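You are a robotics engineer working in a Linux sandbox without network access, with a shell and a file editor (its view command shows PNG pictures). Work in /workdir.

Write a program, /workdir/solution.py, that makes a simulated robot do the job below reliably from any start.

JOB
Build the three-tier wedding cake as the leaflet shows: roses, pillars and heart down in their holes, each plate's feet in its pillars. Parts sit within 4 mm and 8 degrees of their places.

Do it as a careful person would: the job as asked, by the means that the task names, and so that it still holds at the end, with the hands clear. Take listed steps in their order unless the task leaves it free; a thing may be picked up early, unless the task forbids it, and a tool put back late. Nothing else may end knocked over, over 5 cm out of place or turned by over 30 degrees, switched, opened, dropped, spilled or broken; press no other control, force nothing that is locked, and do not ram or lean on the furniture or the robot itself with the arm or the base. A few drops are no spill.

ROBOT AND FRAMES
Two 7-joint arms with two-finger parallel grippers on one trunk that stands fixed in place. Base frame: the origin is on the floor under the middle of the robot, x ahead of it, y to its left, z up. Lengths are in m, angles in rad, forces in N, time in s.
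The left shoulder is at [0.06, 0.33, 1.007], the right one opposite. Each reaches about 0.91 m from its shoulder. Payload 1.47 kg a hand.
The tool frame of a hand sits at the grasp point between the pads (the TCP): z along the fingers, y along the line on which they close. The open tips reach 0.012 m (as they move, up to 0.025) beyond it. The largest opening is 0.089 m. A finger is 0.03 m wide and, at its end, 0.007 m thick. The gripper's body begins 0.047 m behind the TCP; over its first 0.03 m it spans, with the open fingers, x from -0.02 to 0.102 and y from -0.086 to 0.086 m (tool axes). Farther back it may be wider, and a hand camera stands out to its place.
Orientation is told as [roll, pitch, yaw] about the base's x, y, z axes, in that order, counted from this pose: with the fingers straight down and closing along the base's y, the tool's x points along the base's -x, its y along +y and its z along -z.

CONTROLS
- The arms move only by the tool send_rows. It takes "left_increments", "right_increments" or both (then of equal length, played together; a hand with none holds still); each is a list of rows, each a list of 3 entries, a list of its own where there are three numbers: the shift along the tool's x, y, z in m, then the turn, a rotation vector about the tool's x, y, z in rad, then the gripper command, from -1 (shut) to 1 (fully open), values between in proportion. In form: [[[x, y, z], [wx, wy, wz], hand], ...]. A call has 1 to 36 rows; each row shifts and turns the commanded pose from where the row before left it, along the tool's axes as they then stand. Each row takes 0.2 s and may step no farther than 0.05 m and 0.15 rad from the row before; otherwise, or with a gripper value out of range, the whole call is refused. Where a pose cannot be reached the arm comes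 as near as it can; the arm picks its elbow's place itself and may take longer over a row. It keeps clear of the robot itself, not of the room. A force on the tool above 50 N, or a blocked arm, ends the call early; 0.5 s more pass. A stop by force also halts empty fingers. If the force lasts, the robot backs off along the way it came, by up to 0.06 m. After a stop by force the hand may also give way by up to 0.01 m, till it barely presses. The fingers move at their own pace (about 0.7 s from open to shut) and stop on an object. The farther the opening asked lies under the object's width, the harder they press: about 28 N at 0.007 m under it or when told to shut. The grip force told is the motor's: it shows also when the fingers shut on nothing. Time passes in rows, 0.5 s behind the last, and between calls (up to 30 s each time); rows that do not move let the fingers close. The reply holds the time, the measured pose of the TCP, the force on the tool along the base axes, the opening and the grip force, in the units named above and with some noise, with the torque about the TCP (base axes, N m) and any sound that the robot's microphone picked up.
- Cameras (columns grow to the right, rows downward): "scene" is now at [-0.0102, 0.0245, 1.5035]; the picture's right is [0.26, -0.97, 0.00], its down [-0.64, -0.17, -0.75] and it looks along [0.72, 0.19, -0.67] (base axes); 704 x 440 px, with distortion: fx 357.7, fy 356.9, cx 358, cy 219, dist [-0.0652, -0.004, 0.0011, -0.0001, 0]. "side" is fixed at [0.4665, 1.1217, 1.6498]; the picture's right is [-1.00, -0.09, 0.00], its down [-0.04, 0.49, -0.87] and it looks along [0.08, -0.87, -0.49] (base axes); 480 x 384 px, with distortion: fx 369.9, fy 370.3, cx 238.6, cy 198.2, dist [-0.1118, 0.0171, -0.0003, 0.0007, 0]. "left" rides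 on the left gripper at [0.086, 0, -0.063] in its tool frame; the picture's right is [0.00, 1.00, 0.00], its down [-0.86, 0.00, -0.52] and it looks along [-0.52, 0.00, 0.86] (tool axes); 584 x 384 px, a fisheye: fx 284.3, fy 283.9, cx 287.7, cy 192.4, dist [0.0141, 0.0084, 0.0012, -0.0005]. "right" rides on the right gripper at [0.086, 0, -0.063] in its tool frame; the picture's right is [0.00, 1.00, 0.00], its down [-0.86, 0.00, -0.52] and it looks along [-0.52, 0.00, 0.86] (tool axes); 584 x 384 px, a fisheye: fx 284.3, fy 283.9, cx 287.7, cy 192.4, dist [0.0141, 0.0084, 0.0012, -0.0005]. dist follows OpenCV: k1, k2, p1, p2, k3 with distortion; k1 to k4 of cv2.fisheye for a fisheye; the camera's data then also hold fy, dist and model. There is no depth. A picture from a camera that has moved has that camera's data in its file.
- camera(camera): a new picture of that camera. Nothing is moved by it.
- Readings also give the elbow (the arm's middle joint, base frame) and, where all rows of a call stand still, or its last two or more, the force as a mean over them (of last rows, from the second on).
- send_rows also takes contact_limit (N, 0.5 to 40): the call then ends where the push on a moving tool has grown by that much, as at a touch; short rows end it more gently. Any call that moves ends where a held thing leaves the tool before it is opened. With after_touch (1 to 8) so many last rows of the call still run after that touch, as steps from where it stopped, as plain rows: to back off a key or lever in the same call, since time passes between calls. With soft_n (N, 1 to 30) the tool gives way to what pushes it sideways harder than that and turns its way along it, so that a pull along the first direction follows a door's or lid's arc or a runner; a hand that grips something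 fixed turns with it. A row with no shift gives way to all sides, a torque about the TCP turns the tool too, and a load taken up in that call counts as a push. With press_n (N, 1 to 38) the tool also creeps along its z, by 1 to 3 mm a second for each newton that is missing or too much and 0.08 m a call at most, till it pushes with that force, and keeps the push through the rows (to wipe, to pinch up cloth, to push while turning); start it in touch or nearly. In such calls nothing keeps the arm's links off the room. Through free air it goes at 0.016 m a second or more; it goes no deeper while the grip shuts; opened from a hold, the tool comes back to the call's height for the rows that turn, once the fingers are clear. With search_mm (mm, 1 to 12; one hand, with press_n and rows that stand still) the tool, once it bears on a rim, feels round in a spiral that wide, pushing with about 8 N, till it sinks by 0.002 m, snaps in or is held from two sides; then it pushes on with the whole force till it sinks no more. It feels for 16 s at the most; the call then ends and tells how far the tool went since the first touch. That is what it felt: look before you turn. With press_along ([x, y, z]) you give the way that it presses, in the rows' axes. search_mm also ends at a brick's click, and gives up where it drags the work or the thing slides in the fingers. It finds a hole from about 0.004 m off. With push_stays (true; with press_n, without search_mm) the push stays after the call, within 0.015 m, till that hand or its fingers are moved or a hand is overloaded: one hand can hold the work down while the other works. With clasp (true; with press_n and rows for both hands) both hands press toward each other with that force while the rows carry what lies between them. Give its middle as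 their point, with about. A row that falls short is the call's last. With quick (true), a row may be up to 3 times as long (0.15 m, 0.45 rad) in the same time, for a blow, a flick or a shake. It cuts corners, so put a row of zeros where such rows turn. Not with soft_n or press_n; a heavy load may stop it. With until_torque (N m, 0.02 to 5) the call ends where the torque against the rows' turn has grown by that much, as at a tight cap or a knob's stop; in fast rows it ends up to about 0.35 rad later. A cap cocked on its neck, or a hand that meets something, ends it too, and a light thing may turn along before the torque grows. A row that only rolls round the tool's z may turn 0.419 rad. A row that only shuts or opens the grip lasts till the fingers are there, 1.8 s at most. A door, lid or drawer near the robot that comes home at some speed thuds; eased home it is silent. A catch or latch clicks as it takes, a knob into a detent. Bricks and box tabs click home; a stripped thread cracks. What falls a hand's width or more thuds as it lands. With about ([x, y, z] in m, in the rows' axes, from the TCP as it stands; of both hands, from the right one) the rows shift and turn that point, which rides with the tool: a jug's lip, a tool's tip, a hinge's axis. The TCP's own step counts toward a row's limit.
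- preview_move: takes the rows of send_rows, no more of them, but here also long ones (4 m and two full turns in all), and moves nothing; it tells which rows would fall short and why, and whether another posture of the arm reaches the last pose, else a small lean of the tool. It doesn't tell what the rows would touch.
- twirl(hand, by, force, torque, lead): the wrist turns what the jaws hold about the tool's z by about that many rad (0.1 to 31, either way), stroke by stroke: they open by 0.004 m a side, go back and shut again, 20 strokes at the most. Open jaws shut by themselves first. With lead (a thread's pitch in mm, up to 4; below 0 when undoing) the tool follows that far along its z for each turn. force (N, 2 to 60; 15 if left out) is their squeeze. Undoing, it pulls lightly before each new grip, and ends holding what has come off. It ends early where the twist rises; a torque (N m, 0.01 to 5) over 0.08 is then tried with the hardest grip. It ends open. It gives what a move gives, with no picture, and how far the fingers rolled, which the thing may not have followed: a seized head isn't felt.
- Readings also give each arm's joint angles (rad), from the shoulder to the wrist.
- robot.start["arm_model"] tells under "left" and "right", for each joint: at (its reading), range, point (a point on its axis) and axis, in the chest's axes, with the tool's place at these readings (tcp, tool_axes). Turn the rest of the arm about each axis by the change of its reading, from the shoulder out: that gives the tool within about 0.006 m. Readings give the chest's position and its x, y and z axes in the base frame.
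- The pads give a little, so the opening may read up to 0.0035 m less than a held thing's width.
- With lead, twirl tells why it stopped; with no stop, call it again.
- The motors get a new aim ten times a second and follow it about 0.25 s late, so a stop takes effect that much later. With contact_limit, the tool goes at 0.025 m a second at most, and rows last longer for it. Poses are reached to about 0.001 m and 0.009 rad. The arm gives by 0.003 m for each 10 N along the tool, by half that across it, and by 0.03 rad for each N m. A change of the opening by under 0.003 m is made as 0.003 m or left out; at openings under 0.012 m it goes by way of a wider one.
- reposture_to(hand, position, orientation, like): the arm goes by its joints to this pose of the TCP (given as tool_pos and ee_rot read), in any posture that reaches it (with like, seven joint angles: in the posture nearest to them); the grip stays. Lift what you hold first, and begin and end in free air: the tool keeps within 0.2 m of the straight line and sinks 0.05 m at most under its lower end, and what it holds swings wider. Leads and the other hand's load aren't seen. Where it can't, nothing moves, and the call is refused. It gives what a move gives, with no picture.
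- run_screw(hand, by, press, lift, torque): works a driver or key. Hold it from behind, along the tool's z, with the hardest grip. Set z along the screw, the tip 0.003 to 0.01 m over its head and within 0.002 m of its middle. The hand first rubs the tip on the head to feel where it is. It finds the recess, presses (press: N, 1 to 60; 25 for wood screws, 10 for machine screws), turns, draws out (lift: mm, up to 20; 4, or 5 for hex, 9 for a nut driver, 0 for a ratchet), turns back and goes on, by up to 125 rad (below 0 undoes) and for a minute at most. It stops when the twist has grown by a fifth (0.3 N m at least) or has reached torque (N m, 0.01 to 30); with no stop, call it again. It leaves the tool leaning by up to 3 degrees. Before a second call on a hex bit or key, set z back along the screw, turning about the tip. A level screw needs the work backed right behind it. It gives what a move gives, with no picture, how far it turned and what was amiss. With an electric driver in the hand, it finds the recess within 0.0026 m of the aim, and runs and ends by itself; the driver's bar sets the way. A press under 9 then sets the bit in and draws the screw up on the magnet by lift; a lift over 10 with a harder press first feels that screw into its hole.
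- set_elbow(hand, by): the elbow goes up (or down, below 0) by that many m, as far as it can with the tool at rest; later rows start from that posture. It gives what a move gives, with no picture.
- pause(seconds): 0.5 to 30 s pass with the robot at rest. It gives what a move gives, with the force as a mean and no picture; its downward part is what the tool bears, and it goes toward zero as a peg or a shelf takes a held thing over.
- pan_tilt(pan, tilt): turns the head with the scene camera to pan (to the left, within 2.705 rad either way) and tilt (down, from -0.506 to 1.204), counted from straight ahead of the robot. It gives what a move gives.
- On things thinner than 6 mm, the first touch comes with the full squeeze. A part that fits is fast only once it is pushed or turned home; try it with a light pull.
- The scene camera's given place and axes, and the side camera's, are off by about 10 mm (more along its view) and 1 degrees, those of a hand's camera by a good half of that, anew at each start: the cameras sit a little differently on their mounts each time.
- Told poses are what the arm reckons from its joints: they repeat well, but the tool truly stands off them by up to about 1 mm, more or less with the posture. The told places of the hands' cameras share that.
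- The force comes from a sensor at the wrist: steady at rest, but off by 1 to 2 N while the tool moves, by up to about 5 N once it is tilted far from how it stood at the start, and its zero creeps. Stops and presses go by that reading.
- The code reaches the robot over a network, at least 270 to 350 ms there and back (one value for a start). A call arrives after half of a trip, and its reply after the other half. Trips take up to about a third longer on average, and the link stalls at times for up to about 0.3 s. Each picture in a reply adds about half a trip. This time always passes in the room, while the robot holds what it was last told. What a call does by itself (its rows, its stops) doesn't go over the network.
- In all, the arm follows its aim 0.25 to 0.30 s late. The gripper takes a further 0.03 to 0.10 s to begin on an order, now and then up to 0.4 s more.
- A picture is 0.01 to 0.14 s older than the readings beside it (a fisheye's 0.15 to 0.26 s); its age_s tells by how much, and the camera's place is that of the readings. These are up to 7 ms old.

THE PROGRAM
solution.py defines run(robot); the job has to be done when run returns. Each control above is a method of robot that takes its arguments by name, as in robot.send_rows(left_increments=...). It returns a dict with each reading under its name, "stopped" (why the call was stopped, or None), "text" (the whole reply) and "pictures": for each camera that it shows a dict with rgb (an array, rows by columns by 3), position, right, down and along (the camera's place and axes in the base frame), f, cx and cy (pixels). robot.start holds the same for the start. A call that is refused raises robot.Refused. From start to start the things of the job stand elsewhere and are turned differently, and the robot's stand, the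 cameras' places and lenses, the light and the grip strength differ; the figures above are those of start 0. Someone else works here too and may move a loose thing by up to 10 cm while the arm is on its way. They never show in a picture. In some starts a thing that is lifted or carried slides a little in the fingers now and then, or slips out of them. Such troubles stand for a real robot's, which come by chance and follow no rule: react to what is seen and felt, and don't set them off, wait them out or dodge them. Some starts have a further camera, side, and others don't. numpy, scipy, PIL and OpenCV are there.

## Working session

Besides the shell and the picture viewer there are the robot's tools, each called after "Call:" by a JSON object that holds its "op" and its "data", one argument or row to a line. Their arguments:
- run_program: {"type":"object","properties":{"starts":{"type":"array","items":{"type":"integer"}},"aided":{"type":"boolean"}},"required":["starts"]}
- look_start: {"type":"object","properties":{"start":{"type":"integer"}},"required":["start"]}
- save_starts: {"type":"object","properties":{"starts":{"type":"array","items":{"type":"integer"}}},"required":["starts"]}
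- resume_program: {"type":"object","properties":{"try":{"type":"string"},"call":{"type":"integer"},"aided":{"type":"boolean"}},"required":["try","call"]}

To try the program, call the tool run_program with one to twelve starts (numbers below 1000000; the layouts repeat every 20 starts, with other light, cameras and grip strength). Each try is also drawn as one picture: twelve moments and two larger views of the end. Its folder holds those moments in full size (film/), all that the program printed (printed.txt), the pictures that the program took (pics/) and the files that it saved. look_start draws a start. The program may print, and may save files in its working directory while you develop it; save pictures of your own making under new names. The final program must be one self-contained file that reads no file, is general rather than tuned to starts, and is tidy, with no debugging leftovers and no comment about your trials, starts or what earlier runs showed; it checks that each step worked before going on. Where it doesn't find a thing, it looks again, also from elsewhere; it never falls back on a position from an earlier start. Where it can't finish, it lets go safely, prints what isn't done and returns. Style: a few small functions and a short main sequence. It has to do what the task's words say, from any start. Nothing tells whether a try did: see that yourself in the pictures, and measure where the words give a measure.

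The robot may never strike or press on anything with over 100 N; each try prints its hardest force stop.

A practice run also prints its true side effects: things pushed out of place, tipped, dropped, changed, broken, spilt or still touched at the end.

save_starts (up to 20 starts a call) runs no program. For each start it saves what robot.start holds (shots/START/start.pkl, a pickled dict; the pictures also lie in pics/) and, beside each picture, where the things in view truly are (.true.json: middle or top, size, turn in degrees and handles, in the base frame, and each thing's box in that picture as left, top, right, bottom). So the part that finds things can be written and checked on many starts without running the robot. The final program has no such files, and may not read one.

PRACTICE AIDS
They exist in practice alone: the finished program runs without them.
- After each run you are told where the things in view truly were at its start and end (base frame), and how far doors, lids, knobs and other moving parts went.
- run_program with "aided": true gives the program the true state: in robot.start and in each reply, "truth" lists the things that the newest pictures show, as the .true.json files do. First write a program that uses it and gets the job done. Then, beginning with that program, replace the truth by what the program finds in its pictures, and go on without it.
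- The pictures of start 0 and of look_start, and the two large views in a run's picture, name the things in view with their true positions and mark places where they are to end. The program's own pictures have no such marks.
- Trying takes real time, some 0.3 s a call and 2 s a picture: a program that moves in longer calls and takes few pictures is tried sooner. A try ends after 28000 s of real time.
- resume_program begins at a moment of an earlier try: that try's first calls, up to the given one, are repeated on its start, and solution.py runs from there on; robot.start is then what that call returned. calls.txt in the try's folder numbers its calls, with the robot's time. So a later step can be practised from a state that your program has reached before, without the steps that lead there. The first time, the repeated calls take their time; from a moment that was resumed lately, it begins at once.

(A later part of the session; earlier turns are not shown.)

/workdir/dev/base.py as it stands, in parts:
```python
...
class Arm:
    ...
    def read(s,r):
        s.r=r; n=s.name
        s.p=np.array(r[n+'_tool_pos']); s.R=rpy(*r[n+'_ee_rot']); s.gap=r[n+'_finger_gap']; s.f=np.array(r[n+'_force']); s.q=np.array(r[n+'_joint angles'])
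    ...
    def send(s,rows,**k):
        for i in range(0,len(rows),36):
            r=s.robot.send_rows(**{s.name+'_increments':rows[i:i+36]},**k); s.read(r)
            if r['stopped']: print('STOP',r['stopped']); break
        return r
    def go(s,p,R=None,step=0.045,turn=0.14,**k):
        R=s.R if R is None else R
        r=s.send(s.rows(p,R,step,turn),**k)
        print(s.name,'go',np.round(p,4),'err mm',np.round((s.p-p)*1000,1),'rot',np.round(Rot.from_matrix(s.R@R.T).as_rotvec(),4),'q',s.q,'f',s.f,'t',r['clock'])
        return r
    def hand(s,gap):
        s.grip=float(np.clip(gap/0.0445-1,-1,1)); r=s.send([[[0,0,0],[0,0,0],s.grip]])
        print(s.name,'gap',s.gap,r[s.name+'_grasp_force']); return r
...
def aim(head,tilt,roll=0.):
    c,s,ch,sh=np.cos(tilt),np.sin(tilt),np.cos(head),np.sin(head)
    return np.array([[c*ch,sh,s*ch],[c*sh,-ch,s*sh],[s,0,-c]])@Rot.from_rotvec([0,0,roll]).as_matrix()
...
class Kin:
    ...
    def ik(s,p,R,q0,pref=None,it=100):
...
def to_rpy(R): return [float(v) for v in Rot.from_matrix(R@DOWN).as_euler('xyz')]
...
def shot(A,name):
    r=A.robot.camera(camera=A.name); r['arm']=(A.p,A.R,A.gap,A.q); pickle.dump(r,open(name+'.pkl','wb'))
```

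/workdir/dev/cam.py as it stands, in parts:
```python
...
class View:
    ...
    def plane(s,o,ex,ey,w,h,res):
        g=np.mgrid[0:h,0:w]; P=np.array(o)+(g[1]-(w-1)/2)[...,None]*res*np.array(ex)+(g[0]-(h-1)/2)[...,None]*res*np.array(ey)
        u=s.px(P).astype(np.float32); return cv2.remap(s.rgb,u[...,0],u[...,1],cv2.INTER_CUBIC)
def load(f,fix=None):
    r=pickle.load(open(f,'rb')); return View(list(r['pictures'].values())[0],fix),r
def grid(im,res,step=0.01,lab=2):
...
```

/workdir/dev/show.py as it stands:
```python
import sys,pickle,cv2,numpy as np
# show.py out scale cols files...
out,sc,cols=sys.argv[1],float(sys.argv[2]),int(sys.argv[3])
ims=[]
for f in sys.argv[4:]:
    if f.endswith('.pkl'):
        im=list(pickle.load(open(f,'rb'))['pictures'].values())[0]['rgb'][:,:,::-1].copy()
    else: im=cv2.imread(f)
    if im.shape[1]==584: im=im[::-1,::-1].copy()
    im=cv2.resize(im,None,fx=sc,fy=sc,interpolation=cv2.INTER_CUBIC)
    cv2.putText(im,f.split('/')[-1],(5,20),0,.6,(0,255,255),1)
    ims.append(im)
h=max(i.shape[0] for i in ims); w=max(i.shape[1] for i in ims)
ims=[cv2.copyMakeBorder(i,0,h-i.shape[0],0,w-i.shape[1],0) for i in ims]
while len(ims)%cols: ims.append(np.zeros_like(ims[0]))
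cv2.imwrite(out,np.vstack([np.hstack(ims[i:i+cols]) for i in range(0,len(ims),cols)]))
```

View /workdir/dev/m.png

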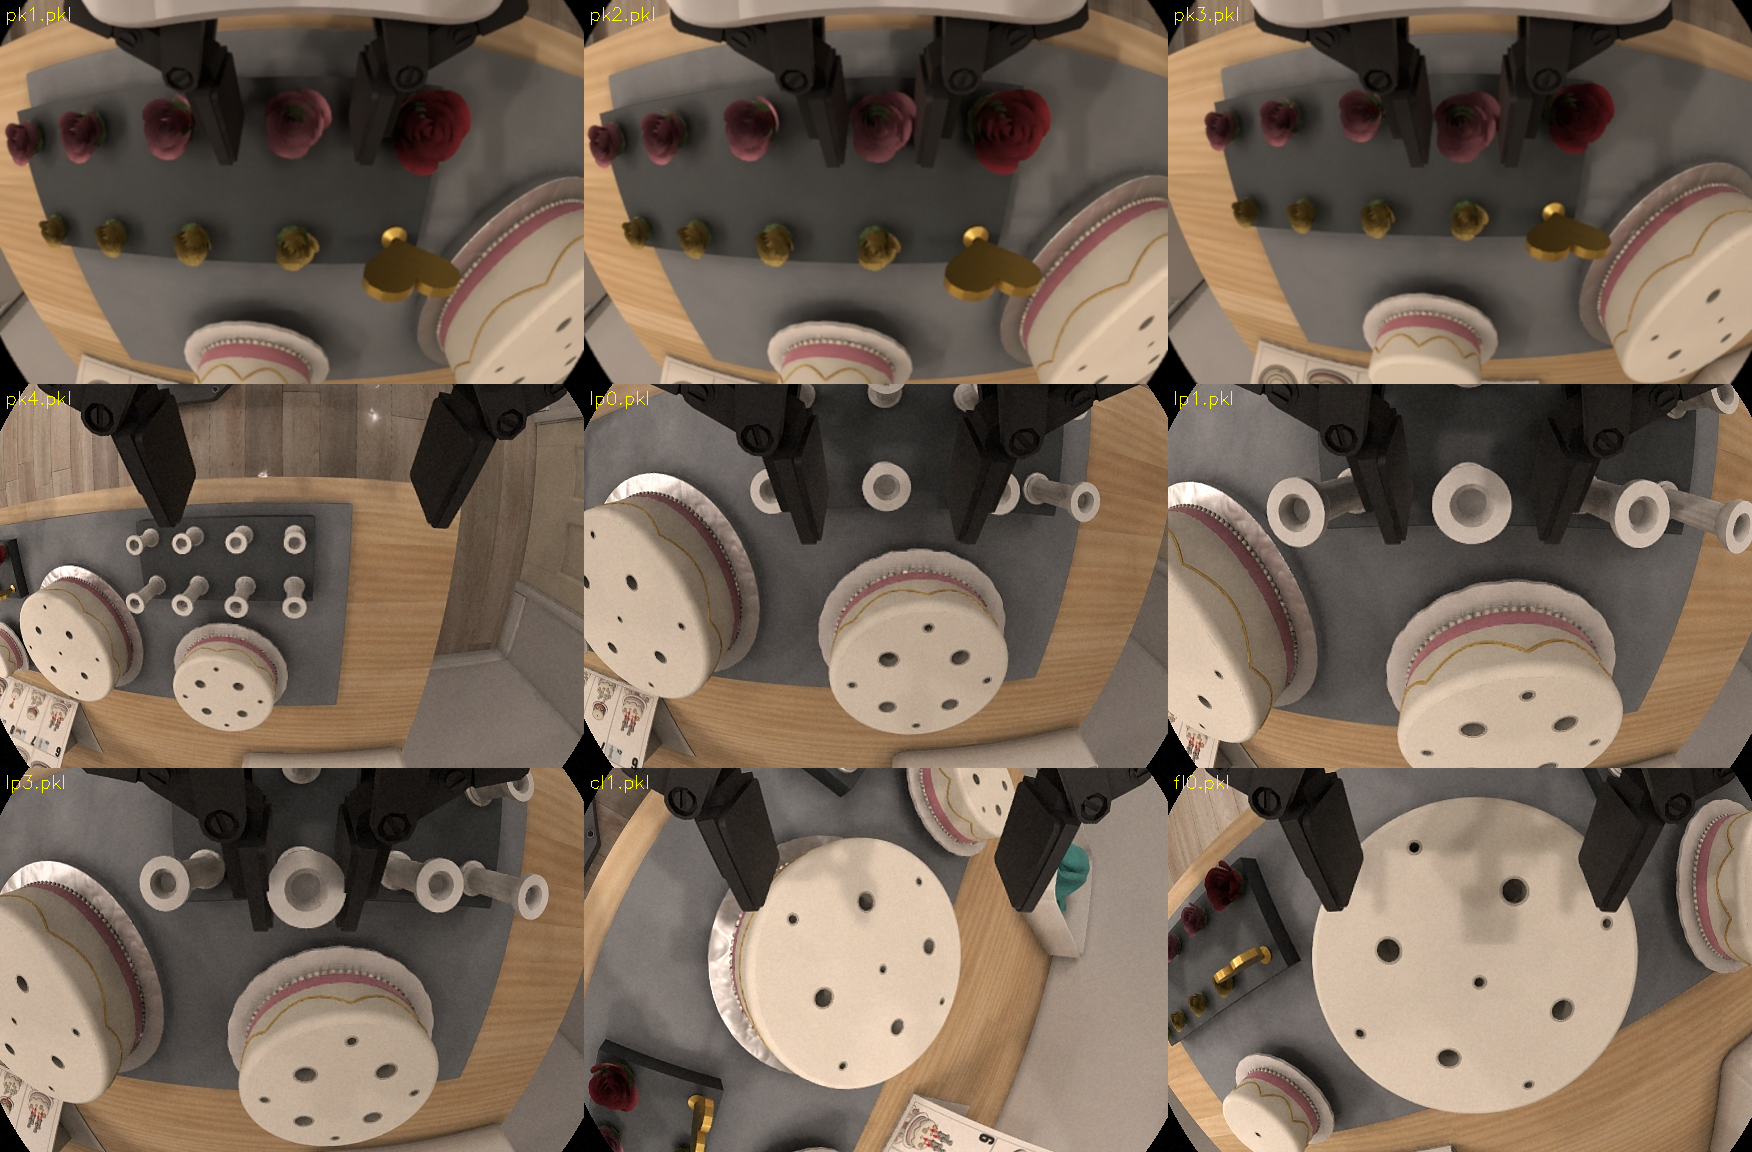

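```bash
cd /workdir; cat > dev/t3.py <<'E'
import sys; sys.path.insert(0,'dev')
from base import *; from cam import *
from scipy.optimize import least_squares
np.set_printoptions(precision=4,suppress=True,linewidth=200)
D='runs/005_start18'
def holes(v,c,z,rad,res=0.00025):
    n=int(2*rad/res); im=v.plane([c[0],c[1],z],[1,0,0],[0,1,0],n,n,res).astype(np.float32).mean(2)
    bg=cv2.morphologyEx(cv2.GaussianBlur(im,(0,0),2),cv2.MORPH_CLOSE,cv2.getStructuringElement(2,(81,81)))
    dk=1-im/bg; k,lab,st,ce=cv2.connectedComponentsWithStats((dk>0.27).astype(np.uint8)); out=[]
    for i in range(1,k):
        x,y,w,h,a=st[i]
        if a>100 and 0.7<w/h<1.4 and a>0.65*w*h and bg[y+h//2,x+w//2]>0.7*np.percentile(im,80):
            out.append(np.r_[(ce[i]-(n-1)/2)*res+c,z,2*np.sqrt(a/np.pi)*res])
    return np.array(out),im
if __name__=='__main__':
  for a in 'lr':
    V=[load(f'{D}/c{a}{i}.pkl')[0] for i in range(9)]+[load(f'{D}/f{a}0.pkl')[0]]
    pat=np.array([[0,0]]+[[.075*np.cos(t),.075*np.sin(t)] for t in np.arange(4)*np.pi/2]+[[.05*np.cos(t),.05*np.sin(t)] for t in (np.arange(4)+.5)*np.pi/2])+[0.777,0.035]
    obs=[]
    for i,v in enumerate(V):
        H,_=holes(v,np.array([0.777,0.035]),0.821,0.11)
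        for h in H:
            d=np.linalg.norm(pat-h[:2],axis=1); j=d.argmin()
            if d[j]<0.015: obs.append((i,j,v.px(h[:3]),h[3]))
    def res(x):
        W=[View(v.pic,x[:6]) for v in V]; P=np.c_[x[7:].reshape(9,2),np.full(9,x[6])]
        return np.concatenate([W[i].px(P[j])-u for i,j,u,_ in obs])
    s=least_squares(res,np.r_[np.zeros(6),0.821,pat.ravel()],loss='soft_l1',f_scale=0.5,x_scale=0.001)
    print(a,len(obs),'rms',np.sqrt(np.mean(s.fun**2)),'fix',s.x[:6],'z',s.x[6]); P=s.x[7:].reshape(9,2); print(P.mean(0)); print((P-P.mean(0)).T*1000)
    print('diam',[round(np.median([o[3] for o in obs if o[1]==j])*1000,1) for j in range(9)])
    r=s.fun.reshape(-1,2); print([np.round(r[[o[0]==i for o in obs]].mean(0),2).tolist() for i in range(10)])
    print('sd',np.sqrt(np.diag(np.linalg.inv(s.jac.T@s.jac)))[:7]*0.3)
    np.save(f'dev/fix18{a}.npy',s.x[:6])
E
python3 dev/t3.py
```

```text
l 76 rms 0.3359778570878439 fix [ 0.004   0.0047  0.0081 -0.0106 -0.0036  0.0098] z 0.821037775115098
[0.7775 0.0348]
[[  0.0443  78.8857   0.8231 -78.768   -0.6959  36.9188 -36.4504 -36.9604  36.2029]
 [  0.0242  -1.1078  78.7454   0.7524 -78.4699  36.3422  36.7877 -36.2661 -36.8082]]
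diam [np.float64(7.1), np.float64(6.8), np.float64(7.0), np.float64(6.9), np.float64(7.0), np.float64(14.7), np.float64(14.6), np.float64(14.6), np.float64(14.8)]
[[0.74, -0.45], [0.02, 0.24], [-0.14, 0.04], [0.24, 0.3], [-0.42, 0.1], [-0.31, 0.01], [-0.38, 0.19], [0.03, -0.05], [0.04, -0.37], [0.25, -0.0]]
sd [0.0002 0.0002 0.0006 0.0009 0.001  0.0039 0.0001]
r 88 rms 0.5877491855145964 fix [-0.0033  0.0078 -0.0088  0.0033  0.0236  0.0082] z 0.8212589012260347
[0.7766 0.0352]
[[ -0.0214  79.2623   0.9413 -79.1869  -0.9762  37.2759 -36.3899 -37.3066  36.4016]
 [ -0.0074  -0.893   79.1086   0.8819 -79.1989  36.4303  37.2132 -36.2837 -37.2509]]
diam [np.float64(6.3), np.float64(6.2), np.float64(6.3), np.float64(6.4), np.float64(6.3), np.float64(13.4), np.float64(13.7), np.float64(13.6), np.float64(13.4)]
[[-0.1, 0.34], [-0.15, -0.45], [-0.35, -0.42], [0.01, 0.4], [-0.68, -0.57], [-0.63, 0.58], [0.29, 0.02], [1.92, 0.03], [0.39, -0.07], [0.36, 0.06]]
sd [0.0004 0.0002 0.0008 0.001  0.0016 0.0044 0.0001]/workdir/dev/t3.py:9: RuntimeWarning: invalid value encountered in divide
  dk=1-im/bg; k,lab,st,ce=cv2.connectedComponentsWithStats((dk>0.27).astype(np.uint8)); out=[]
```

```bash
cd /workdir; cat > dev/t4.py <<'E'
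import sys; sys.path.insert(0,'dev')
from t3 import *
fl=np.load('dev/fix18l.npy'); fr=np.load('dev/fix18r.npy')
out=[]
v,r=load(f'{D}/fl0.pkl',fl)
for c in ([0.7775-.0788,0.0348+.0008],[0.7775-.0365,0.0348+.0368],[0.7775,0.0348]):
    out.append(grid(v.plane(np.r_[c,0.821],[1,0,0],[0,-1,0],400,400,0.00006),0.00006,0.002,1))
v,r=load(f'{D}/lp1.pkl',fl)
out.append(grid(v.plane([0.682,0.272,0.827],[1,0,0],[0,-1,0],400,400,0.00008),0.00008,0.002,1))
row=np.hstack(out); out=[]
v,r=load(f'{D}/tl0.pkl',fl); out.append(grid(v.plane([0.822,0.3,0.823],[1,0,0],[0,-1,0],533,533,0.00036),0.00036))
for i in range(3):
    v,r=load(f'{D}/tl{i}.pkl',fl); H,_=holes(v,np.array([0.822,0.3]),0.823,0.08); print((H-[0.822,0.3,0,0])[:,[0,1,3]].T*1000)
for z in (0.81,0.815,0.82):
  for i in range(3):
    v,r=load(f'{D}/tr{i}.pkl',fr); H,_=holes(v,np.array([0.825,-0.2]),z,0.06); print(z,H)
v,r=load(f'{D}/tr0.pkl',fr); out.append(grid(v.plane([0.827,-0.2,0.812],[1,0,0],[0,-1,0],533,533,0.00036),0.00036))
v,r=load(f'runs/004_start18/b1.pkl',fl); c=np.array([0.822,0.3,0.763]); d=c-v.o; d[2]=0; d/=np.linalg.norm(d); print(v.o)
out.append(grid(v.plane(c,[d[1],-d[0],0],[0,0,-1],534,533,0.00036),0.00036))
cv2.imwrite('dev/m.png',np.vstack([row,np.hstack(out)]))
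E
rm -f dev/m.png; python3 dev/t4.py 2>&1 | grep -v -i -e warn -e dk=
```

```text
[[  0.5997  26.0924 -24.4561  52.8022 -50.5187 -24.3109  26.6603   1.7026]
 [-52.384  -26.2232 -25.5939  -1.0379  -0.1581  24.9631  24.6     51.2164]
 [  6.6337  13.9116  14.       6.8752   6.4882  13.8342  14.017    6.7937]]
[[  0.0176  25.5211 -24.9828  52.1845 -51.0982  26.05   -24.571    1.1907]
 [-51.6911 -25.5849 -25.0644  -0.5841   0.3763  24.9846  25.4906  51.5906]
 [  6.7644  14.0057  13.7996   6.6157   6.7349  13.8284  13.8629   6.6696]]
[[  0.6117  26.345  -24.4893  52.7292 -50.4427 -23.8371  26.5632   1.508 ]
 [-51.217  -25.1112 -24.7138   0.0148   1.027   25.6934  25.456   52.1524]
 [  6.7053  14.1414  13.6751   6.5553   7.1532  13.8944  13.9658   6.7112]]
0.81 [[ 0.8398 -0.2258  0.81    0.0068]]
0.81 [[ 0.8432 -0.2234  0.81    0.0066]]
0.81 [[ 0.8385 -0.2264  0.81    0.0069]]
0.815 [[ 0.8374 -0.2249  0.815   0.0066]]
0.815 [[ 0.8385 -0.224   0.815   0.0064]]
0.815 [[ 0.8372 -0.2253  0.815   0.0067]]
0.82 [[ 0.8351 -0.224   0.82    0.0065]]
0.82 [[ 0.8338 -0.2247  0.82    0.0062]
 [ 0.8837 -0.1425  0.82    0.0037]]
0.82 [[ 0.8359 -0.2242  0.82    0.0065]]
[0.7347 0.5083 0.7787]
```

View /workdir/dev/m.png

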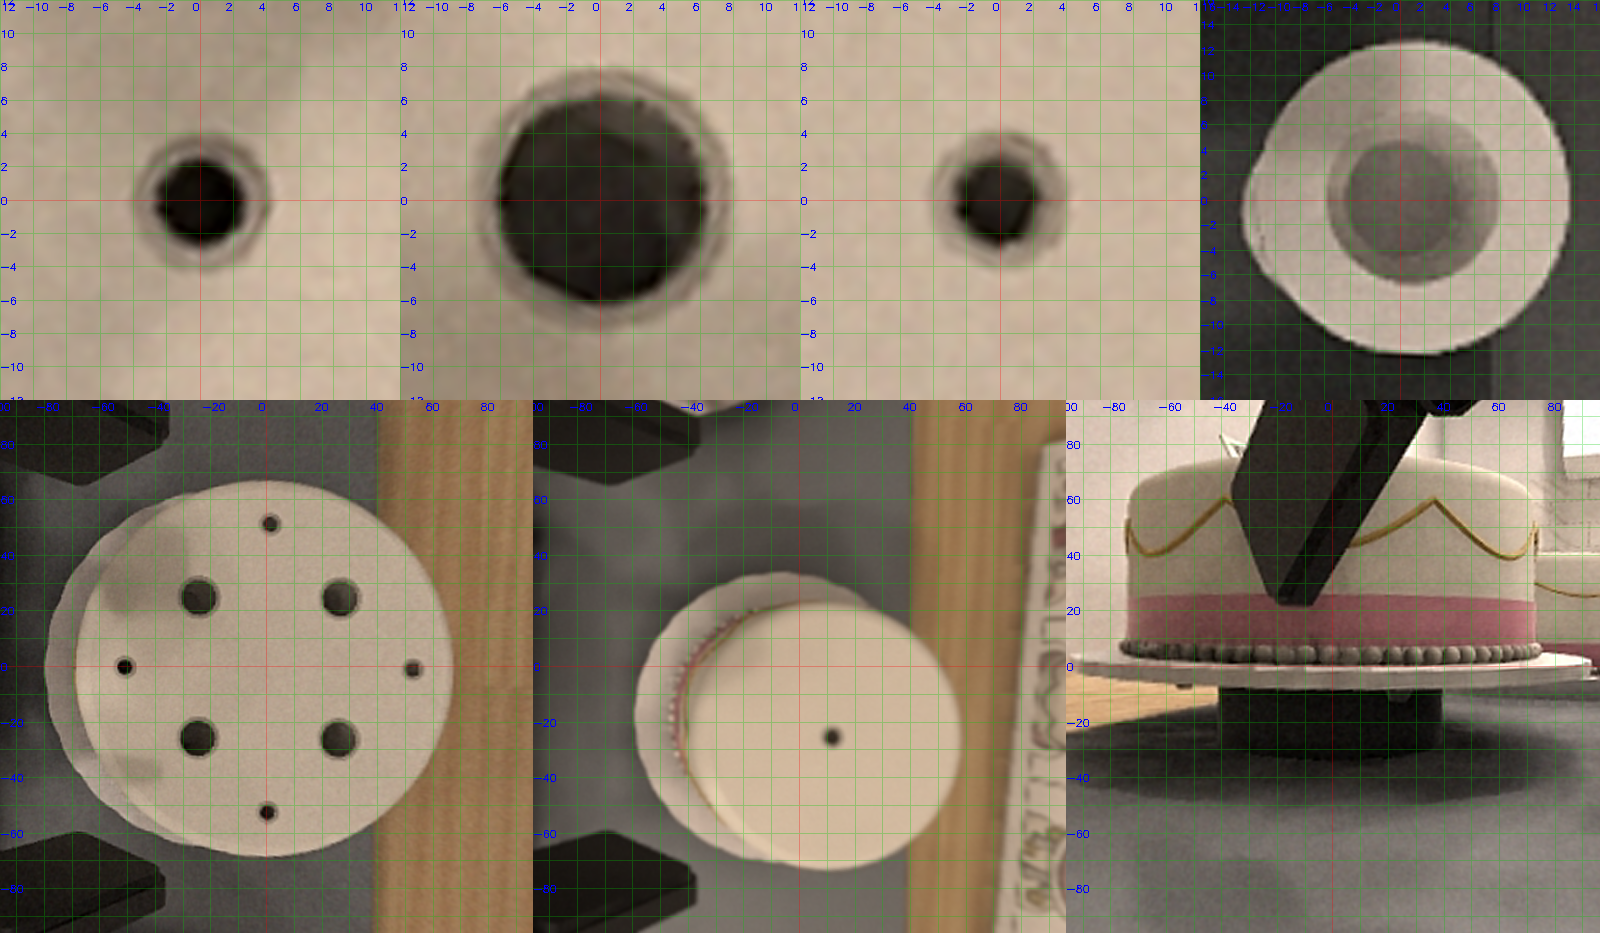

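```bash
cd /workdir; cat >> dev/base.py <<'E'
def planar(A,p):
    s=np.array([0.06,0.33 if A.name=='left' else -0.33]); h=np.arctan2(*(np.array(p[:2])-s)[::-1])
    return np.array([-h if A.name=='left' else h,0.6,0,2.0,0,-0.3,0])
def hop(A,p,R,like=None):
    K=Kin(A.robot.start,A.name); s=planar(A,p) if like is None else np.array(like,float)
    q,e=K.ik(np.array(p),R,s,s)
    try:
        r=A.robot.reposture_to(hand=A.name,position=list(map(float,p)),orientation=to_rpy(R),like=list(map(float,q))); A.read(r)
        print(A.name,'hop',np.round(p,3),'ik',np.round(q,2),round(e,4),'got',A.q,np.round((A.p-p)*1000,1),r['stopped'],r['clock'])
    except A.robot.Refused as e: print('refused',np.round(q,2),e)
def step(A,d,n=1,still=0,**k):
    return A.send([[list(map(float,A.R.T@np.array(d)/n)),[0,0,0],A.grip]]*n+[[[0,0,0],[0,0,0],A.grip]]*still,**k)
def settle(A,p,tol=0.0003):
    for k in range(6):
        e=np.array(p)-A.p
        if np.linalg.norm(e[:2])<tol: break
        step(A,e*0.7)
    print('  settle',k,np.round((A.p-p)*1000,1))
E
cat dev/base.py > solution.py; cat >> solution.py <<'E'
def run(robot):
    R=Arm(robot,'right'); L=Arm(robot,'left'); d=np.radians
    hop(L,[0.62,0.4,0.95],aim(0,d(55))); hop(R,[0.62,-0.4,0.95],aim(0,d(55)))
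    T=aim(0,d(55)); h=np.array([1.,0,0])
    def pick(A,xy,z,gap):
        p=np.r_[xy,z]-0.011*h
        A.hand(gap); hop(A,p+[0,0,0.07],T); A.go(p+[0,0,0.003],step=0.02); settle(A,p); off=np.r_[xy,z]-A.p; A.hand(0)
        A.go(p+[0,0,0.07],step=0.01); return off
    def show(A,O,name):
        sg=1 if A is L else -1
        hop(A,[0.68,sg*0.05,0.96],aim(-sg*d(25),d(70)))
        hop(O,[0.68,-sg*0.03,0.90],aim(sg*d(45),d(85))); shot(O,name); pickle.dump((A.p,A.R),open(name+'p.pkl','wb'))
        hop(O,[0.62,-sg*0.4,0.95],aim(0,d(55)))
    def probe(A,hole,off,ztip,offs):
        Th=aim((-1 if A is L else 1)*d(25),d(55)); o=Th@T.T@off
        base=np.r_[hole,ztip]-np.r_[o[:2],0]
        hop(A,base+[0,0,0.04],Th)
        for e in offs:
            p=base+np.r_[e,0]/1000
            A.go(p+[0,0,0.004],Th); settle(A,p+[0,0,0.002]); step(A,[0,0,0],still=1); f0=A.f.copy()
            for k in range(7):
                r=step(A,[0,0,-0.001],still=0); print('   ',e,np.round((A.p-base)*1000,1),np.round(A.f-f0,1),r[A.name+'_moment'])
                if A.f[2]-f0[2]>5: break
            step(A,[0,0,0.008],2)
        return base,Th
    off=pick(R,[0.627,-0.19],0.789,0.042); show(R,L,'pk')
    base,Th=probe(R,[0.777,0.035-0.079],off,0.789+0.821-0.741,[(0,0),(1.2,0),(-1.2,0),(0,1.2),(0,-1.2),(2.5,0),(0,2.5)])
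    shot(R,'pka')
    R.go(base+[0.002,0.002,0.002],Th)
    r=R.send([[[0,0,0],[0,0,0],R.grip]]*3,press_n=6,search_mm=5,press_along=list(map(float,R.R.T@[0,0,-1.]))); print(r['text'][:400],np.round((R.p-base)*1000,1),R.f)
    shot(R,'pkb'); R.hand(0.042); step(R,[0,0,0.06],3); shot(R,'pkc'); hop(R,[0.62,-0.4,0.95],T)
    off=pick(L,[0.682,0.396],0.817,0.036); show(L,R,'lp')
    base,Th=probe(L,[0.777+0.0368,0.035+0.0368],off,0.817+0.821-0.739,[(0,0),(1.2,0),(-1.2,0),(0,1.2),(0,-1.2),(2.5,0),(0,2.5)])
    shot(L,'lpa')
    L.go(base+[0.002,0.002,0.002],Th)
    r=L.send([[[0,0,0],[0,0,0],L.grip]]*3,press_n=6,search_mm=5,press_along=list(map(float,L.R.T@[0,0,-1.]))); print(r['text'][:400],np.round((L.p-base)*1000,1),L.f)
    shot(L,'lpb'); L.hand(0.036); step(L,[0,0,0.06],3); shot(L,'lpc'); hop(L,[0.62,0.4,0.95],T)
E
```

```text
(no output)
```

Call:
{"op": "run_program", "data": {
  "starts": [18]
}}

```text
start 18: the program ran to its end; ended at 323 s after 212 calls; force stops 0; side effects: none; picture: runs/006_start18/film.png
truly, at the start (base frame, m): bottom cake tier middle [0.777, 0.035, 0.779], turned -90.0 degrees; pink sugar rose middle [0.627, -0.37, 0.762], turned -90.0 degrees; pink sugar rose middle [0.627, -0.31, 0.762], turned -90.0 degrees; pink sugar rose middle [0.627, -0.25, 0.762], turned -90.0 degrees; pink sugar rose middle [0.627, -0.19, 0.762], turned -90.0 degrees; large red sugar rose middle [0.627, -0.13, 0.765], turned -90.0 degrees; long pillar middle [0.682, 0.21, 0.783], turned -90.0 degrees; long pillar middle [0.682, 0.272, 0.783], turned -90.0 degrees; long pillar middle [0.682, 0.334, 0.783], turned -90.0 degrees; long pillar middle [0.682, 0.396, 0.783], turned -90.0 degrees; middle cake tier middle [0.822,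 0.3, 0.79], turned -90.0 degrees; small yellow sugar rose middle [0.697, -0.37, 0.76], turned -90.0 degrees; small yellow sugar rose middle [0.697, -0.31, 0.76], turned -90.0 degrees; small yellow sugar rose middle [0.697, -0.25, 0.76], turned -90.0 degrees; small yellow sugar rose middle [0.697, -0.19, 0.76], turned -90.0 degrees; short pillar middle [0.617, 0.21, 0.773], turned -90.0 degrees
truly, at the end (base frame, m): bottom cake tier middle [0.777, 0.034, 0.779], turned -90.0 degrees; pink sugar rose middle [0.627, -0.37, 0.762], turned -90.0 degrees; pink sugar rose middle [0.627, -0.31, 0.762], turned -90.0 degrees; pink sugar rose middle [0.627, -0.25, 0.762], turned -90.0 degrees; pink sugar rose middle [0.777, -0.045, 0.822], turned -66.0 degrees; large red sugar rose middle [0.627, -0.13, 0.765], turned -90.0 degrees; long pillar middle [0.682, 0.21, 0.783], turned -90.0 degrees; long pillar middle [0.682, 0.272, 0.783], turned -90.0 degrees; long pillar middle [0.682, 0.334, 0.783], turned -90.0 degrees; long pillar middle [0.815, 0.071, 0.843], turned -110.0 degrees; middle cake tier middle [0.822, 0.3, 0.79], turned -90.0 degrees; small yellow sugar rose middle [0.697, -0.37, 0.76], turned -90.0 degrees; small yellow sugar rose middle [0.697, -0.31, 0.76], turned -90.0 degrees; small yellow sugar rose middle [0.697, -0.25, 0.76], turned -90.0 degrees; small yellow sugar rose middle [0.697, -0.19, 0.76], turned -90.0 degrees; short pillar middle [0.617, 0.21, 0.773], turned -90.0 degrees
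-0.0051  0.0094] q [ 0.138  0.815  0.216  1.569 -0.134 -0.185 -0.077] f [ 0.2 -0.6 -0.4] t 247.3
  settle 0 [-0.1  0.3  1.4]
    (0, -1.2) [-0.1 -1.   2.5] [-0.2  0.   0. ] [-0.04, -0.14, 0.06]
    (0, -1.2) [ 0.  -1.   2.4] [-0.5  0.3  3.1] [-0.06, -0.1, 0.04]
    (0, -1.2) [ 0.1 -1.1  2.4] [-0.5  0.3  3.9] [-0.06, -0.11, 0.05]
    (0, -1.2) [ 0.4 -1.2  2.4] [-0.8  0.3  4.9] [-0.05, -0.12, 0.07]
    (0, -1.2) [ 0.6 -1.3  2.4] [-0.6  0.3  4.9] [-0.07, -0.14, 0.05]
    (0, -1.2) [ 0.7 -1.3  2.3] [-0.3 -0.1  6.3] [-0.12, -0.22, 0.06]
left go [0.8065 0.0767 0.903 ] err mm [-0.5 -0.6 -1.3] rot [-0.0009  0.0036  0.0005] q [ 0.117  0.824  0.241  1.555 -0.147 -0.164 -0.086] f [ 0.  -0.4 -0.4] t 260.8
  settle 5 [ 0.6 -1.   1.2]
    (2.5, 0) [ 3.2 -0.8  2.5] [0.  0.1 0.9] [-0.06, -0.16, 0.06]
    (2.5, 0) [ 3.2 -0.7  2.5] [-0.6  0.3  2.7] [-0.07, -0.17, 0.07]
    (2.5, 0) [ 3.3 -0.8  2.5] [-0.6  0.3  3.7] [-0.06, -0.15, 0.08]
    (2.5, 0) [ 3.  -0.7  2.4] [0.3 0.2 4.5] [-0.08, -0.2, 0.06]
    (2.5, 0) [ 3.5 -0.9  2.4] [-0.5  0.4  5.3] [-0.08, -0.17, 0.05]
left go [0.804  0.0792 0.903 ] err mm [0.2 0.4 0.3] rot [-0.0006 -0.0053 -0.0018] q [ 0.108  0.815  0.244  1.574 -0.152 -0.182 -0.089] f [ 0.1 -0.6 -0.3] t 278.7
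  settle 5 [ 0.2 -0.   0. ]
    (0, 2.5) [0.3 2.7 0.8] [ 0.2  0.  -0.1] [-0.02, -0.14, 0.05]
    (0, 2.5) [ 0.2  2.6 -0.2] [0. 0. 0.] [-0.03, -0.13, 0.07]
    (0, 2.5) [ 0.2  2.4 -0.8] [-0.5  0.1  0.7] [-0.02, -0.09, 0.06]
    (0, 2.5) [ 0.1  2.3 -2.7] [ 0.3 -0.3  0.1] [-0.04, -0.09, 0.05]
    (0, 2.5) [ 0.   2.4 -3.3] [ 0.  -0.2  0.3] [-0.05, -0.11, 0.05]
    (0, 2.5) [ 0.1  2.4 -4.8] [ 0.3 -0.2  0.2] [-0.02, -0.09, 0.05]
    (0, 2.5) [ 0.   2.3 -5.6] [ 0.1 -0.2  0.3] [-0.02, -0.09, 0.06]
left go [0.806  0.0787 0.901 ] err mm [0.3 0.2 0.4] rot [-0.0003  0.0034  0.0013] q [ 0.105  0.824  0.25   1.559 -0.152 -0.166 -0.089] f [ 0.4 -0.3 -0.3] t 297.2
clock: 316.1
left_tool_pos: [0.7987, 0.0766, 0.8769]
left_ee_rot: [0.003, 0.972, 2.71]
left_force: [0.2, -0.3, 5.9]
left_mean force: [-0.32, -1.31, 5.05]
left_moment: [-0.05, -0.21, 0.06]
left_finger_gap: 0.0245
left_grasp_force: 27.9
left_joint angles: [0.133, 0.857, 0.22, 1.59, -0.143, -0.25, -0.084]
left_elbow: [0.311, 0.285, 1.1598]
right_tool_pos: [0.6194, -0.3997, 0.9501]
right_ee_rot: [0.00 [ -5.3  -0.1 -22.1] [ 0.2 -0.3  5.9]
left gap 0.036 0.1
left hop [0.62 0.4  0.95] ik [-0.33  0.13  0.05  2.48 -0.52 -0.47  0.3 ] 0.0 got [-0.367  0.134  0.086  2.487 -0.51  -0.469  0.284] [-0.4  0.7 -0.1] None 323.0
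```

```bash
cd /workdir; D=runs/006_start18; grep -v -e ' go ' -e '^left_' -e '^right_' $D/printed.txt | cut -c1-150 | head -112; rm -f dev/m.png; python3 dev/show.py dev/m.png 1.0 3 $D/pk.pkl $D/pk[ab].pkl $D/lp.pkl $D/lp[ab].pkl
```

```text
left hop [0.62 0.4  0.95] ik [-0.33  0.13  0.05  2.48 -0.52 -0.47  0.3 ] 0.0 got [-0.347  0.134  0.065  2.484 -0.517 -0.468  0.297] [0.  0.2 0. ] None
right hop [ 0.62 -0.4   0.95] ik [-0.33  0.13  0.05  2.48 -0.52 -0.47  0.3 ] 0.0 got [-0.271  0.136 -0.023  2.478 -0.555 -0.476  0.333] [0.1 0.4 0.5] 
right gap 0.0425 0.2
right hop [ 0.616 -0.19   0.859] ik [ 0.54  0.46 -0.09  2.41  0.56 -0.7  -0.14] 0.0 got [ 0.506  0.459 -0.054  2.407  0.564 -0.709 -0.15 ] [-0.3  0.  
  settle 0 [ 0.  -0.1  2.5]
right gap 0.032 27.9
right hop [ 0.68 -0.05  0.96] ik [ 0.41  0.51  0.01  2.13 -0.03 -0.72  0.01] 0.0 got [ 0.403  0.517  0.017  2.124 -0.019 -0.723  0.   ] [0.3 0.3 0.5] 
left hop [0.68 0.03 0.9 ] ik [ 0.18  0.94  0.07  1.83 -0.61 -1.14  0.16] 0.0 got [-0.621  1.501  1.229  2.026 -0.393 -0.66  -1.131] [ 0.  -0.4  0.1] N
left hop [0.62 0.4  0.95] ik [-0.33  0.13  0.05  2.48 -0.52 -0.47  0.3 ] 0.0 got [-0.349  0.136  0.068  2.487 -0.508 -0.475  0.29 ] [0.2 0.4 0.1] None
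right hop [ 0.767 -0.049  0.909] ik [ 0.26  0.72  0.13  1.71 -0.08 -0.23 -0.04] 0.0 got [ 0.257  0.719  0.113  1.703 -0.159 -0.237  0.038] [ 0.2  0.6 
  settle 5 [ 0.2  0.5 -0.2]
    (0, 0) [0.2 0.2 0.8] [ 0.2 -0.2  0. ] [-0.08, 0.02, 0.0]
    (0, 0) [ 0.3  0.2 -0.3] [ 0.1 -0.2  0. ] [-0.08, 0.01, -0.02]
    (0, 0) [ 0.4  0.5 -1.3] [ 0.3 -0.4 -0.2] [-0.07, 0.02, 0.02]
    (0, 0) [ 0.3  0.5 -2.3] [ 0.3 -0.3 -0.3] [-0.07, 0.01, 0.0]
    (0, 0) [ 0.3  0.4 -3.5] [ 0.3 -0.2 -0.1] [-0.09, 0.04, 0.0]
    (0, 0) [ 0.4  0.4 -4.5] [-0.1 -0.2 -0.1] [-0.08, -0.01, -0.01]
    (0, 0) [ 0.3  0.4 -5.3] [-0.2 -0.3 -0.1] [-0.07, 0.01, -0.01]
  settle 2 [ 0.  -0.3 -0.3]
    (1.2, 0) [ 1.1 -0.4  0.6] [-0.2  0.   0.2] [-0.07, -0.01, 0.0]
    (1.2, 0) [ 1.3 -0.3 -0.2] [-0.8 -0.1  0.7] [-0.06, 0.04, 0.01]
    (1.2, 0) [ 0.9  0.1 -1.4] [-0.3  0.7  0.4] [-0.06, 0.01, -0.01]
    (1.2, 0) [ 1.4  0.2 -1.4] [-1.3  0.4  1. ] [-0.05, 0.01, 0.0]
    (1.2, 0) [ 1.3  0.6 -2.7] [-0.4  0.2  0.1] [-0.05, 0.01, 0.02]
    (1.2, 0) [ 1.3  0.5 -3.8] [ 0.   0.3 -0.1] [-0.06, 0.01, 0.01]
    (1.2, 0) [ 1.3  0.4 -4.9] [ 0.   0.1 -0.4] [-0.05, -0.03, 0.0]
  settle 5 [ 0.8 -0.8  0.2]
    (-1.2, 0) [-0.5 -0.6  1.2] [-0.1  0.1  0.1] [-0.1, 0.02, -0.03]
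    (-1.2, 0) [-0.5 -0.7  0.2] [0.  0.1 0.4] [-0.1, 0.03, -0.02]
    (-1.2, 0) [-0.7 -0.4 -1.7] [0.  0.4 0.1] [-0.07, 0.0, -0.01]
    (-1.2, 0) [-0.5  0.  -2.6] [-0.2  0.6  0.1] [-0.08, -0.02, -0.03]
    (-1.2, 0) [-0.6  0.  -2.7] [-0.1  0.4  0.2] [-0.1, 0.0, -0.03]
    (-1.2, 0) [-0.6 -0.1 -4. ] [-0.2  0.5 -0.1] [-0.11, -0.04, -0.06]
    (-1.2, 0) [-0.6 -0.3 -4.8] [-0.1  0.5  0.1] [-0.11, -0.01, -0.06]
  settle 0 [-0.2  0.2  1.9]
    (0, 1.2) [-0.1  1.4  2.9] [0.2 0.1 0.2] [-0.1, 0.03, 0.01]
    (0, 1.2) [-0.3  1.6  1.9] [0.2 0.2 0.1] [-0.09, 0.02, 0.0]
    (0, 1.2) [-0.2  1.4  0.8] [0. 0. 0.] [-0.07, -0.02, 0.0]
    (0, 1.2) [-0.1  1.5 -0.2] [0.3 0.  0.1] [-0.07, 0.02, 0.02]
    (0, 1.2) [-0.2  1.6 -1.3] [ 0.1 -0.1  0. ] [-0.07, 0.01, 0.02]
    (0, 1.2) [-0.3  1.4 -2.5] [-0.2 -0.1  0.1] [-0.06, -0.02, 0.0]
    (0, 1.2) [ 0.   1.5 -3.4] [-0.4  0.   0.1] [-0.07, -0.02, -0.02]
  settle 0 [-0.1 -0.1  2.2]
    (0, -1.2) [-0.1 -1.5  3.2] [ 0.2  0.  -0.2] [-0.08, -0.01, -0.01]
    (0, -1.2) [ 0.3 -1.2  2. ] [0.  0.2 0. ] [-0.08, -0.02, -0.03]
    (0, -1.2) [ 0.3 -1.   1.1] [-0.1  0.4  0.1] [-0.05, -0.02, -0.01]
    (0, -1.2) [ 0.3 -0.9  0.5] [-0.3  0.7  0.4] [-0.03, -0.05, -0.01]
    (0, -1.2) [ 0.3 -0.6 -0.5] [-0.1  0.8  0.6] [-0.04, -0.01, 0.0]
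    (0, -1.2) [ 0.5 -0.3 -1.3] [-1.3  2.1  1.1] [0.0, 0.01, -0.01]
    (0, -1.2) [ 0.5 -0.6 -1.8] [-0.2  2.7  0.8] [0.04, -0.02, -0.01]
  settle 5 [ 0.4 -0.2  0.3]
    (2.5, 0) [ 2.9 -0.2  2.3] [ 0.2 -0.2  0.6] [-0.07, 0.0, -0.01]
    (2.5, 0) [ 3.  -0.2  2.3] [-0.2 -0.3  1.6] [-0.08, 0.0, -0.02]
    (2.5, 0) [ 3.1 -0.2  2.3] [-0.9 -0.5  2.6] [-0.08, 0.01, -0.03]
    (2.5, 0) [ 3.6 -0.2  2.4] [-0.8 -0.7  3.2] [-0.05, -0.03, -0.01]
    (2.5, 0) [ 3.5 -0.1  2.4] [-0.2 -0.6  3.9] [-0.05, -0.06, -0.02]
    (2.5, 0) [ 3.6 -0.1  2.3] [-0.5 -0.7  4.8] [-0.06, -0.06, -0.02]
    (2.5, 0) [ 3.7 -0.1  2.3] [-0.7 -1.   5.7] [-0.05, -0.05, -0.01]
  settle 5 [-0.2 -0.2  0.6]
    (0, 2.5) [-0.2  2.3  2.6] [ 0.2 -0.2  0.8] [-0.08, 0.01, 0.02]
    (0, 2.5) [-0.1  2.3  2.6] [-0.3 -0.3  1.8] [-0.1, 0.02, 0.0]
    (0, 2.5) [-0.1  2.4  2.6] [-0.6 -0.4  2.7] [-0.1, 0.05, 0.0]
    (0, 2.5) [0.1 2.5 2.5] [-1.  -0.6  3.6] [-0.1, 0.03, 0.0]
    (0, 2.5) [0.5 2.6 2.3] [-0.9 -0.6  4.3] [-0.08, 0.0, 0.01]
    (0, 2.5) [1.2 2.9 2. ] [-0.3  0.   4.8] [-0.02, -0.04, 0.01]
    (0, 2.5) [1.2 2.8 2. ] [-0.1  0.1  5.7] [-0.03, -0.04, 0.01]
clock: 165.3
right gap 0.0425 0.0
right hop [ 0.62 -0.4   0.95] ik [-0.33  0.13  0.05  2.48 -0.52 -0.47  0.3 ] 0.0 got [-0.307  0.134  0.019  2.482 -0.538 -0.473  0.312] [-0.2 -0.1  0.
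left gap 0.036 0.1
left hop [0.671 0.396 0.887] ik [-0.28  0.43  0.09  2.32 -0.27 -0.57  0.08] 0.0 got [-0.278  0.428  0.086  2.32  -0.267 -0.569  0.082] [0.3 0.1 0.3] N
  settle 0 [0.  0.3 2.9]
left gap 0.0245 28.2
left hop [0.68 0.05 0.96] ik [ 0.41  0.51  0.01  2.13 -0.03 -0.72  0.01] 0.0 got [ 0.398  0.515  0.017  2.128 -0.03  -0.723  0.005] [ 0.1  0.7 -0.5] N
right hop [ 0.68 -0.03  0.9 ] ik [ 0.19  0.94  0.07  1.83 -0.61 -1.14  0.16] 0.0 got [-0.628  1.51   1.239  2.032 -0.38  -0.651 -1.152] [-0.3 -0.1 -0.
right hop [ 0.62 -0.4   0.95] ik [-0.33  0.13  0.05  2.48 -0.52 -0.47  0.3 ] 0.0 got [-0.358  0.134  0.075  2.485 -0.515 -0.471  0.29 ] [-0.3 -0.5  0.
left hop [0.804 0.077 0.939] ik [ 0.11  0.75  0.26  1.57 -0.09 -0.11 -0.13] 0.0 got [ 0.105  0.749  0.257  1.574 -0.145 -0.115 -0.082] [-0.2 -0.1  0.5
  settle 1 [-0.3 -0.1  0.4]
    (0, 0) [-0.1 -0.1  1.3] [0.2 0.2 0.2] [-0.03, -0.1, 0.04]
    (0, 0) [-0.2 -0.3  0.4] [0.  0.3 0.4] [-0.02, -0.11, 0.04]
    (0, 0) [ 0.  -0.3 -1. ] [0.  0.3 0.6] [-0.01, -0.09, 0.05]
    (0, 0) [-0.2 -0.3 -1.7] [0.  0.3 0.4] [-0.02, -0.11, 0.06]
    (0, 0) [-0.1 -0.3 -2.7] [0.  0.3 0.7] [-0.02, -0.07, 0.03]
    (0, 0) [-0.4 -0.  -3.8] [0.  0.1 0.6] [0.0, -0.08, 0.06]
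    (0, 0) [-0.3 -0.1 -5.1] [0.1 0.  0.5] [0.0, -0.09, 0.07]
  settle 0 [-0.1 -0.2  1.6]
    (1.2, 0) [ 1.2 -0.2  2.3] [0.2 0.3 0.2] [-0.04, -0.12, 0.04]
    (1.2, 0) [ 1.  -0.2  1.4] [0.1 0.2 0. ] [-0.05, -0.14, 0.04]
    (1.2, 0) [ 1.2 -0.   0.2] [0.1 0.  0.2] [-0.01, -0.12, 0.07]
    (1.2, 0) [ 1.3 -0.1 -0.8] [ 0.1 -0.1  0.4] [0.01, -0.1, 0.08]
    (1.2, 0) [ 1.1  0.1 -2.1] [0.1 0.3 0.2] [-0.04, -0.1, 0.03]
    (1.2, 0) [ 2.  -0.4 -2.2] [-0.1  0.   0.1] [-0.03, -0.14, 0.05]
    (1.2, 0) [ 1.8 -0.1 -3.4] [0.1 0.1 0.1] [-0.04, -0.13, 0.05]
  settle 0 [-0.3  0.1  2.5]
    (-1.2, 0) [-1.6  0.3  3.2] [0.1 0.  0.1] [-0.03, -0.11, 0.06]
    (-1.2, 0) [-1.5  0.2  2.2] [ 0.1 -0.1  0.1] [-0.03, -0.1, 0.05]
    (-1.2, 0) [-1.6  0.1  1.4] [0.2 0.1 0.2] [-0.04, -0.12, 0.02]
    (-1.2, 0) [-1.3  0.1  0.4] [ 0.5 -0.1  0.5] [-0.03, -0.15, 0.06]
    (-1.2, 0) [-1.5  0.1 -0.6] [ 0.3 -0.3  0.2] [-0.02, -0.14, 0.06]
    (-1.2, 0) [-1.2  0.2 -1.9] [ 0.1 -0.2  0.1] [-0.01, -0.12, 0.07]
    (-1.2, 0) [-1.5  0.4 -2.9] [-0.1 -0.3  0.3] [0.0, -0.11, 0.08]
  settle 0 [-0.2 -0.   1.9]
    (0, 1.2) [-0.1  1.3  3.1] [0.3 0.2 0.3] [-0.04, -0.11, 0.03]
    (0, 1.2) [-0.4  1.3  2.2] [0.1 0.2 0.3] [-0.02, -0.11, 0.04]
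    (0, 1.2) [-0.1  1.1  1.3] [-0.1 -0.7  0.6] [-0.09, -0.15, 0.04]
    (0, 1.2) [0.4 1.2 0.9] [-0.1 -1.6  1.7] [-0.18, -0.15, 0.03]
    (0, 1.2) [ 0.2  0.7 -0.4] [-0.1  0.2  0.2] [-0.02, -0.14, 0.07]
    (0, 1.2) [ 0.3  1.7 -1.4] [0.2 0.  0.1] [-0.05, -0.13, 0.04]
    (0, 1.2) [ 0.5  0.6 -2.6] [0.2 0.3 0.4] [-0.04, -0.1, 0.01]
  settle 0 [-0.1  0.3  1.4]
    (0, -1.2) [-0.1 -1.   2.5] [-0.2  0.   0. ] [-0.04, -0.14, 0.06]
    (0, -1.2) [ 0.  -1.   2.4] [-0.5  0.3  3.1] [-0.06, -0.1, 0.04]
```

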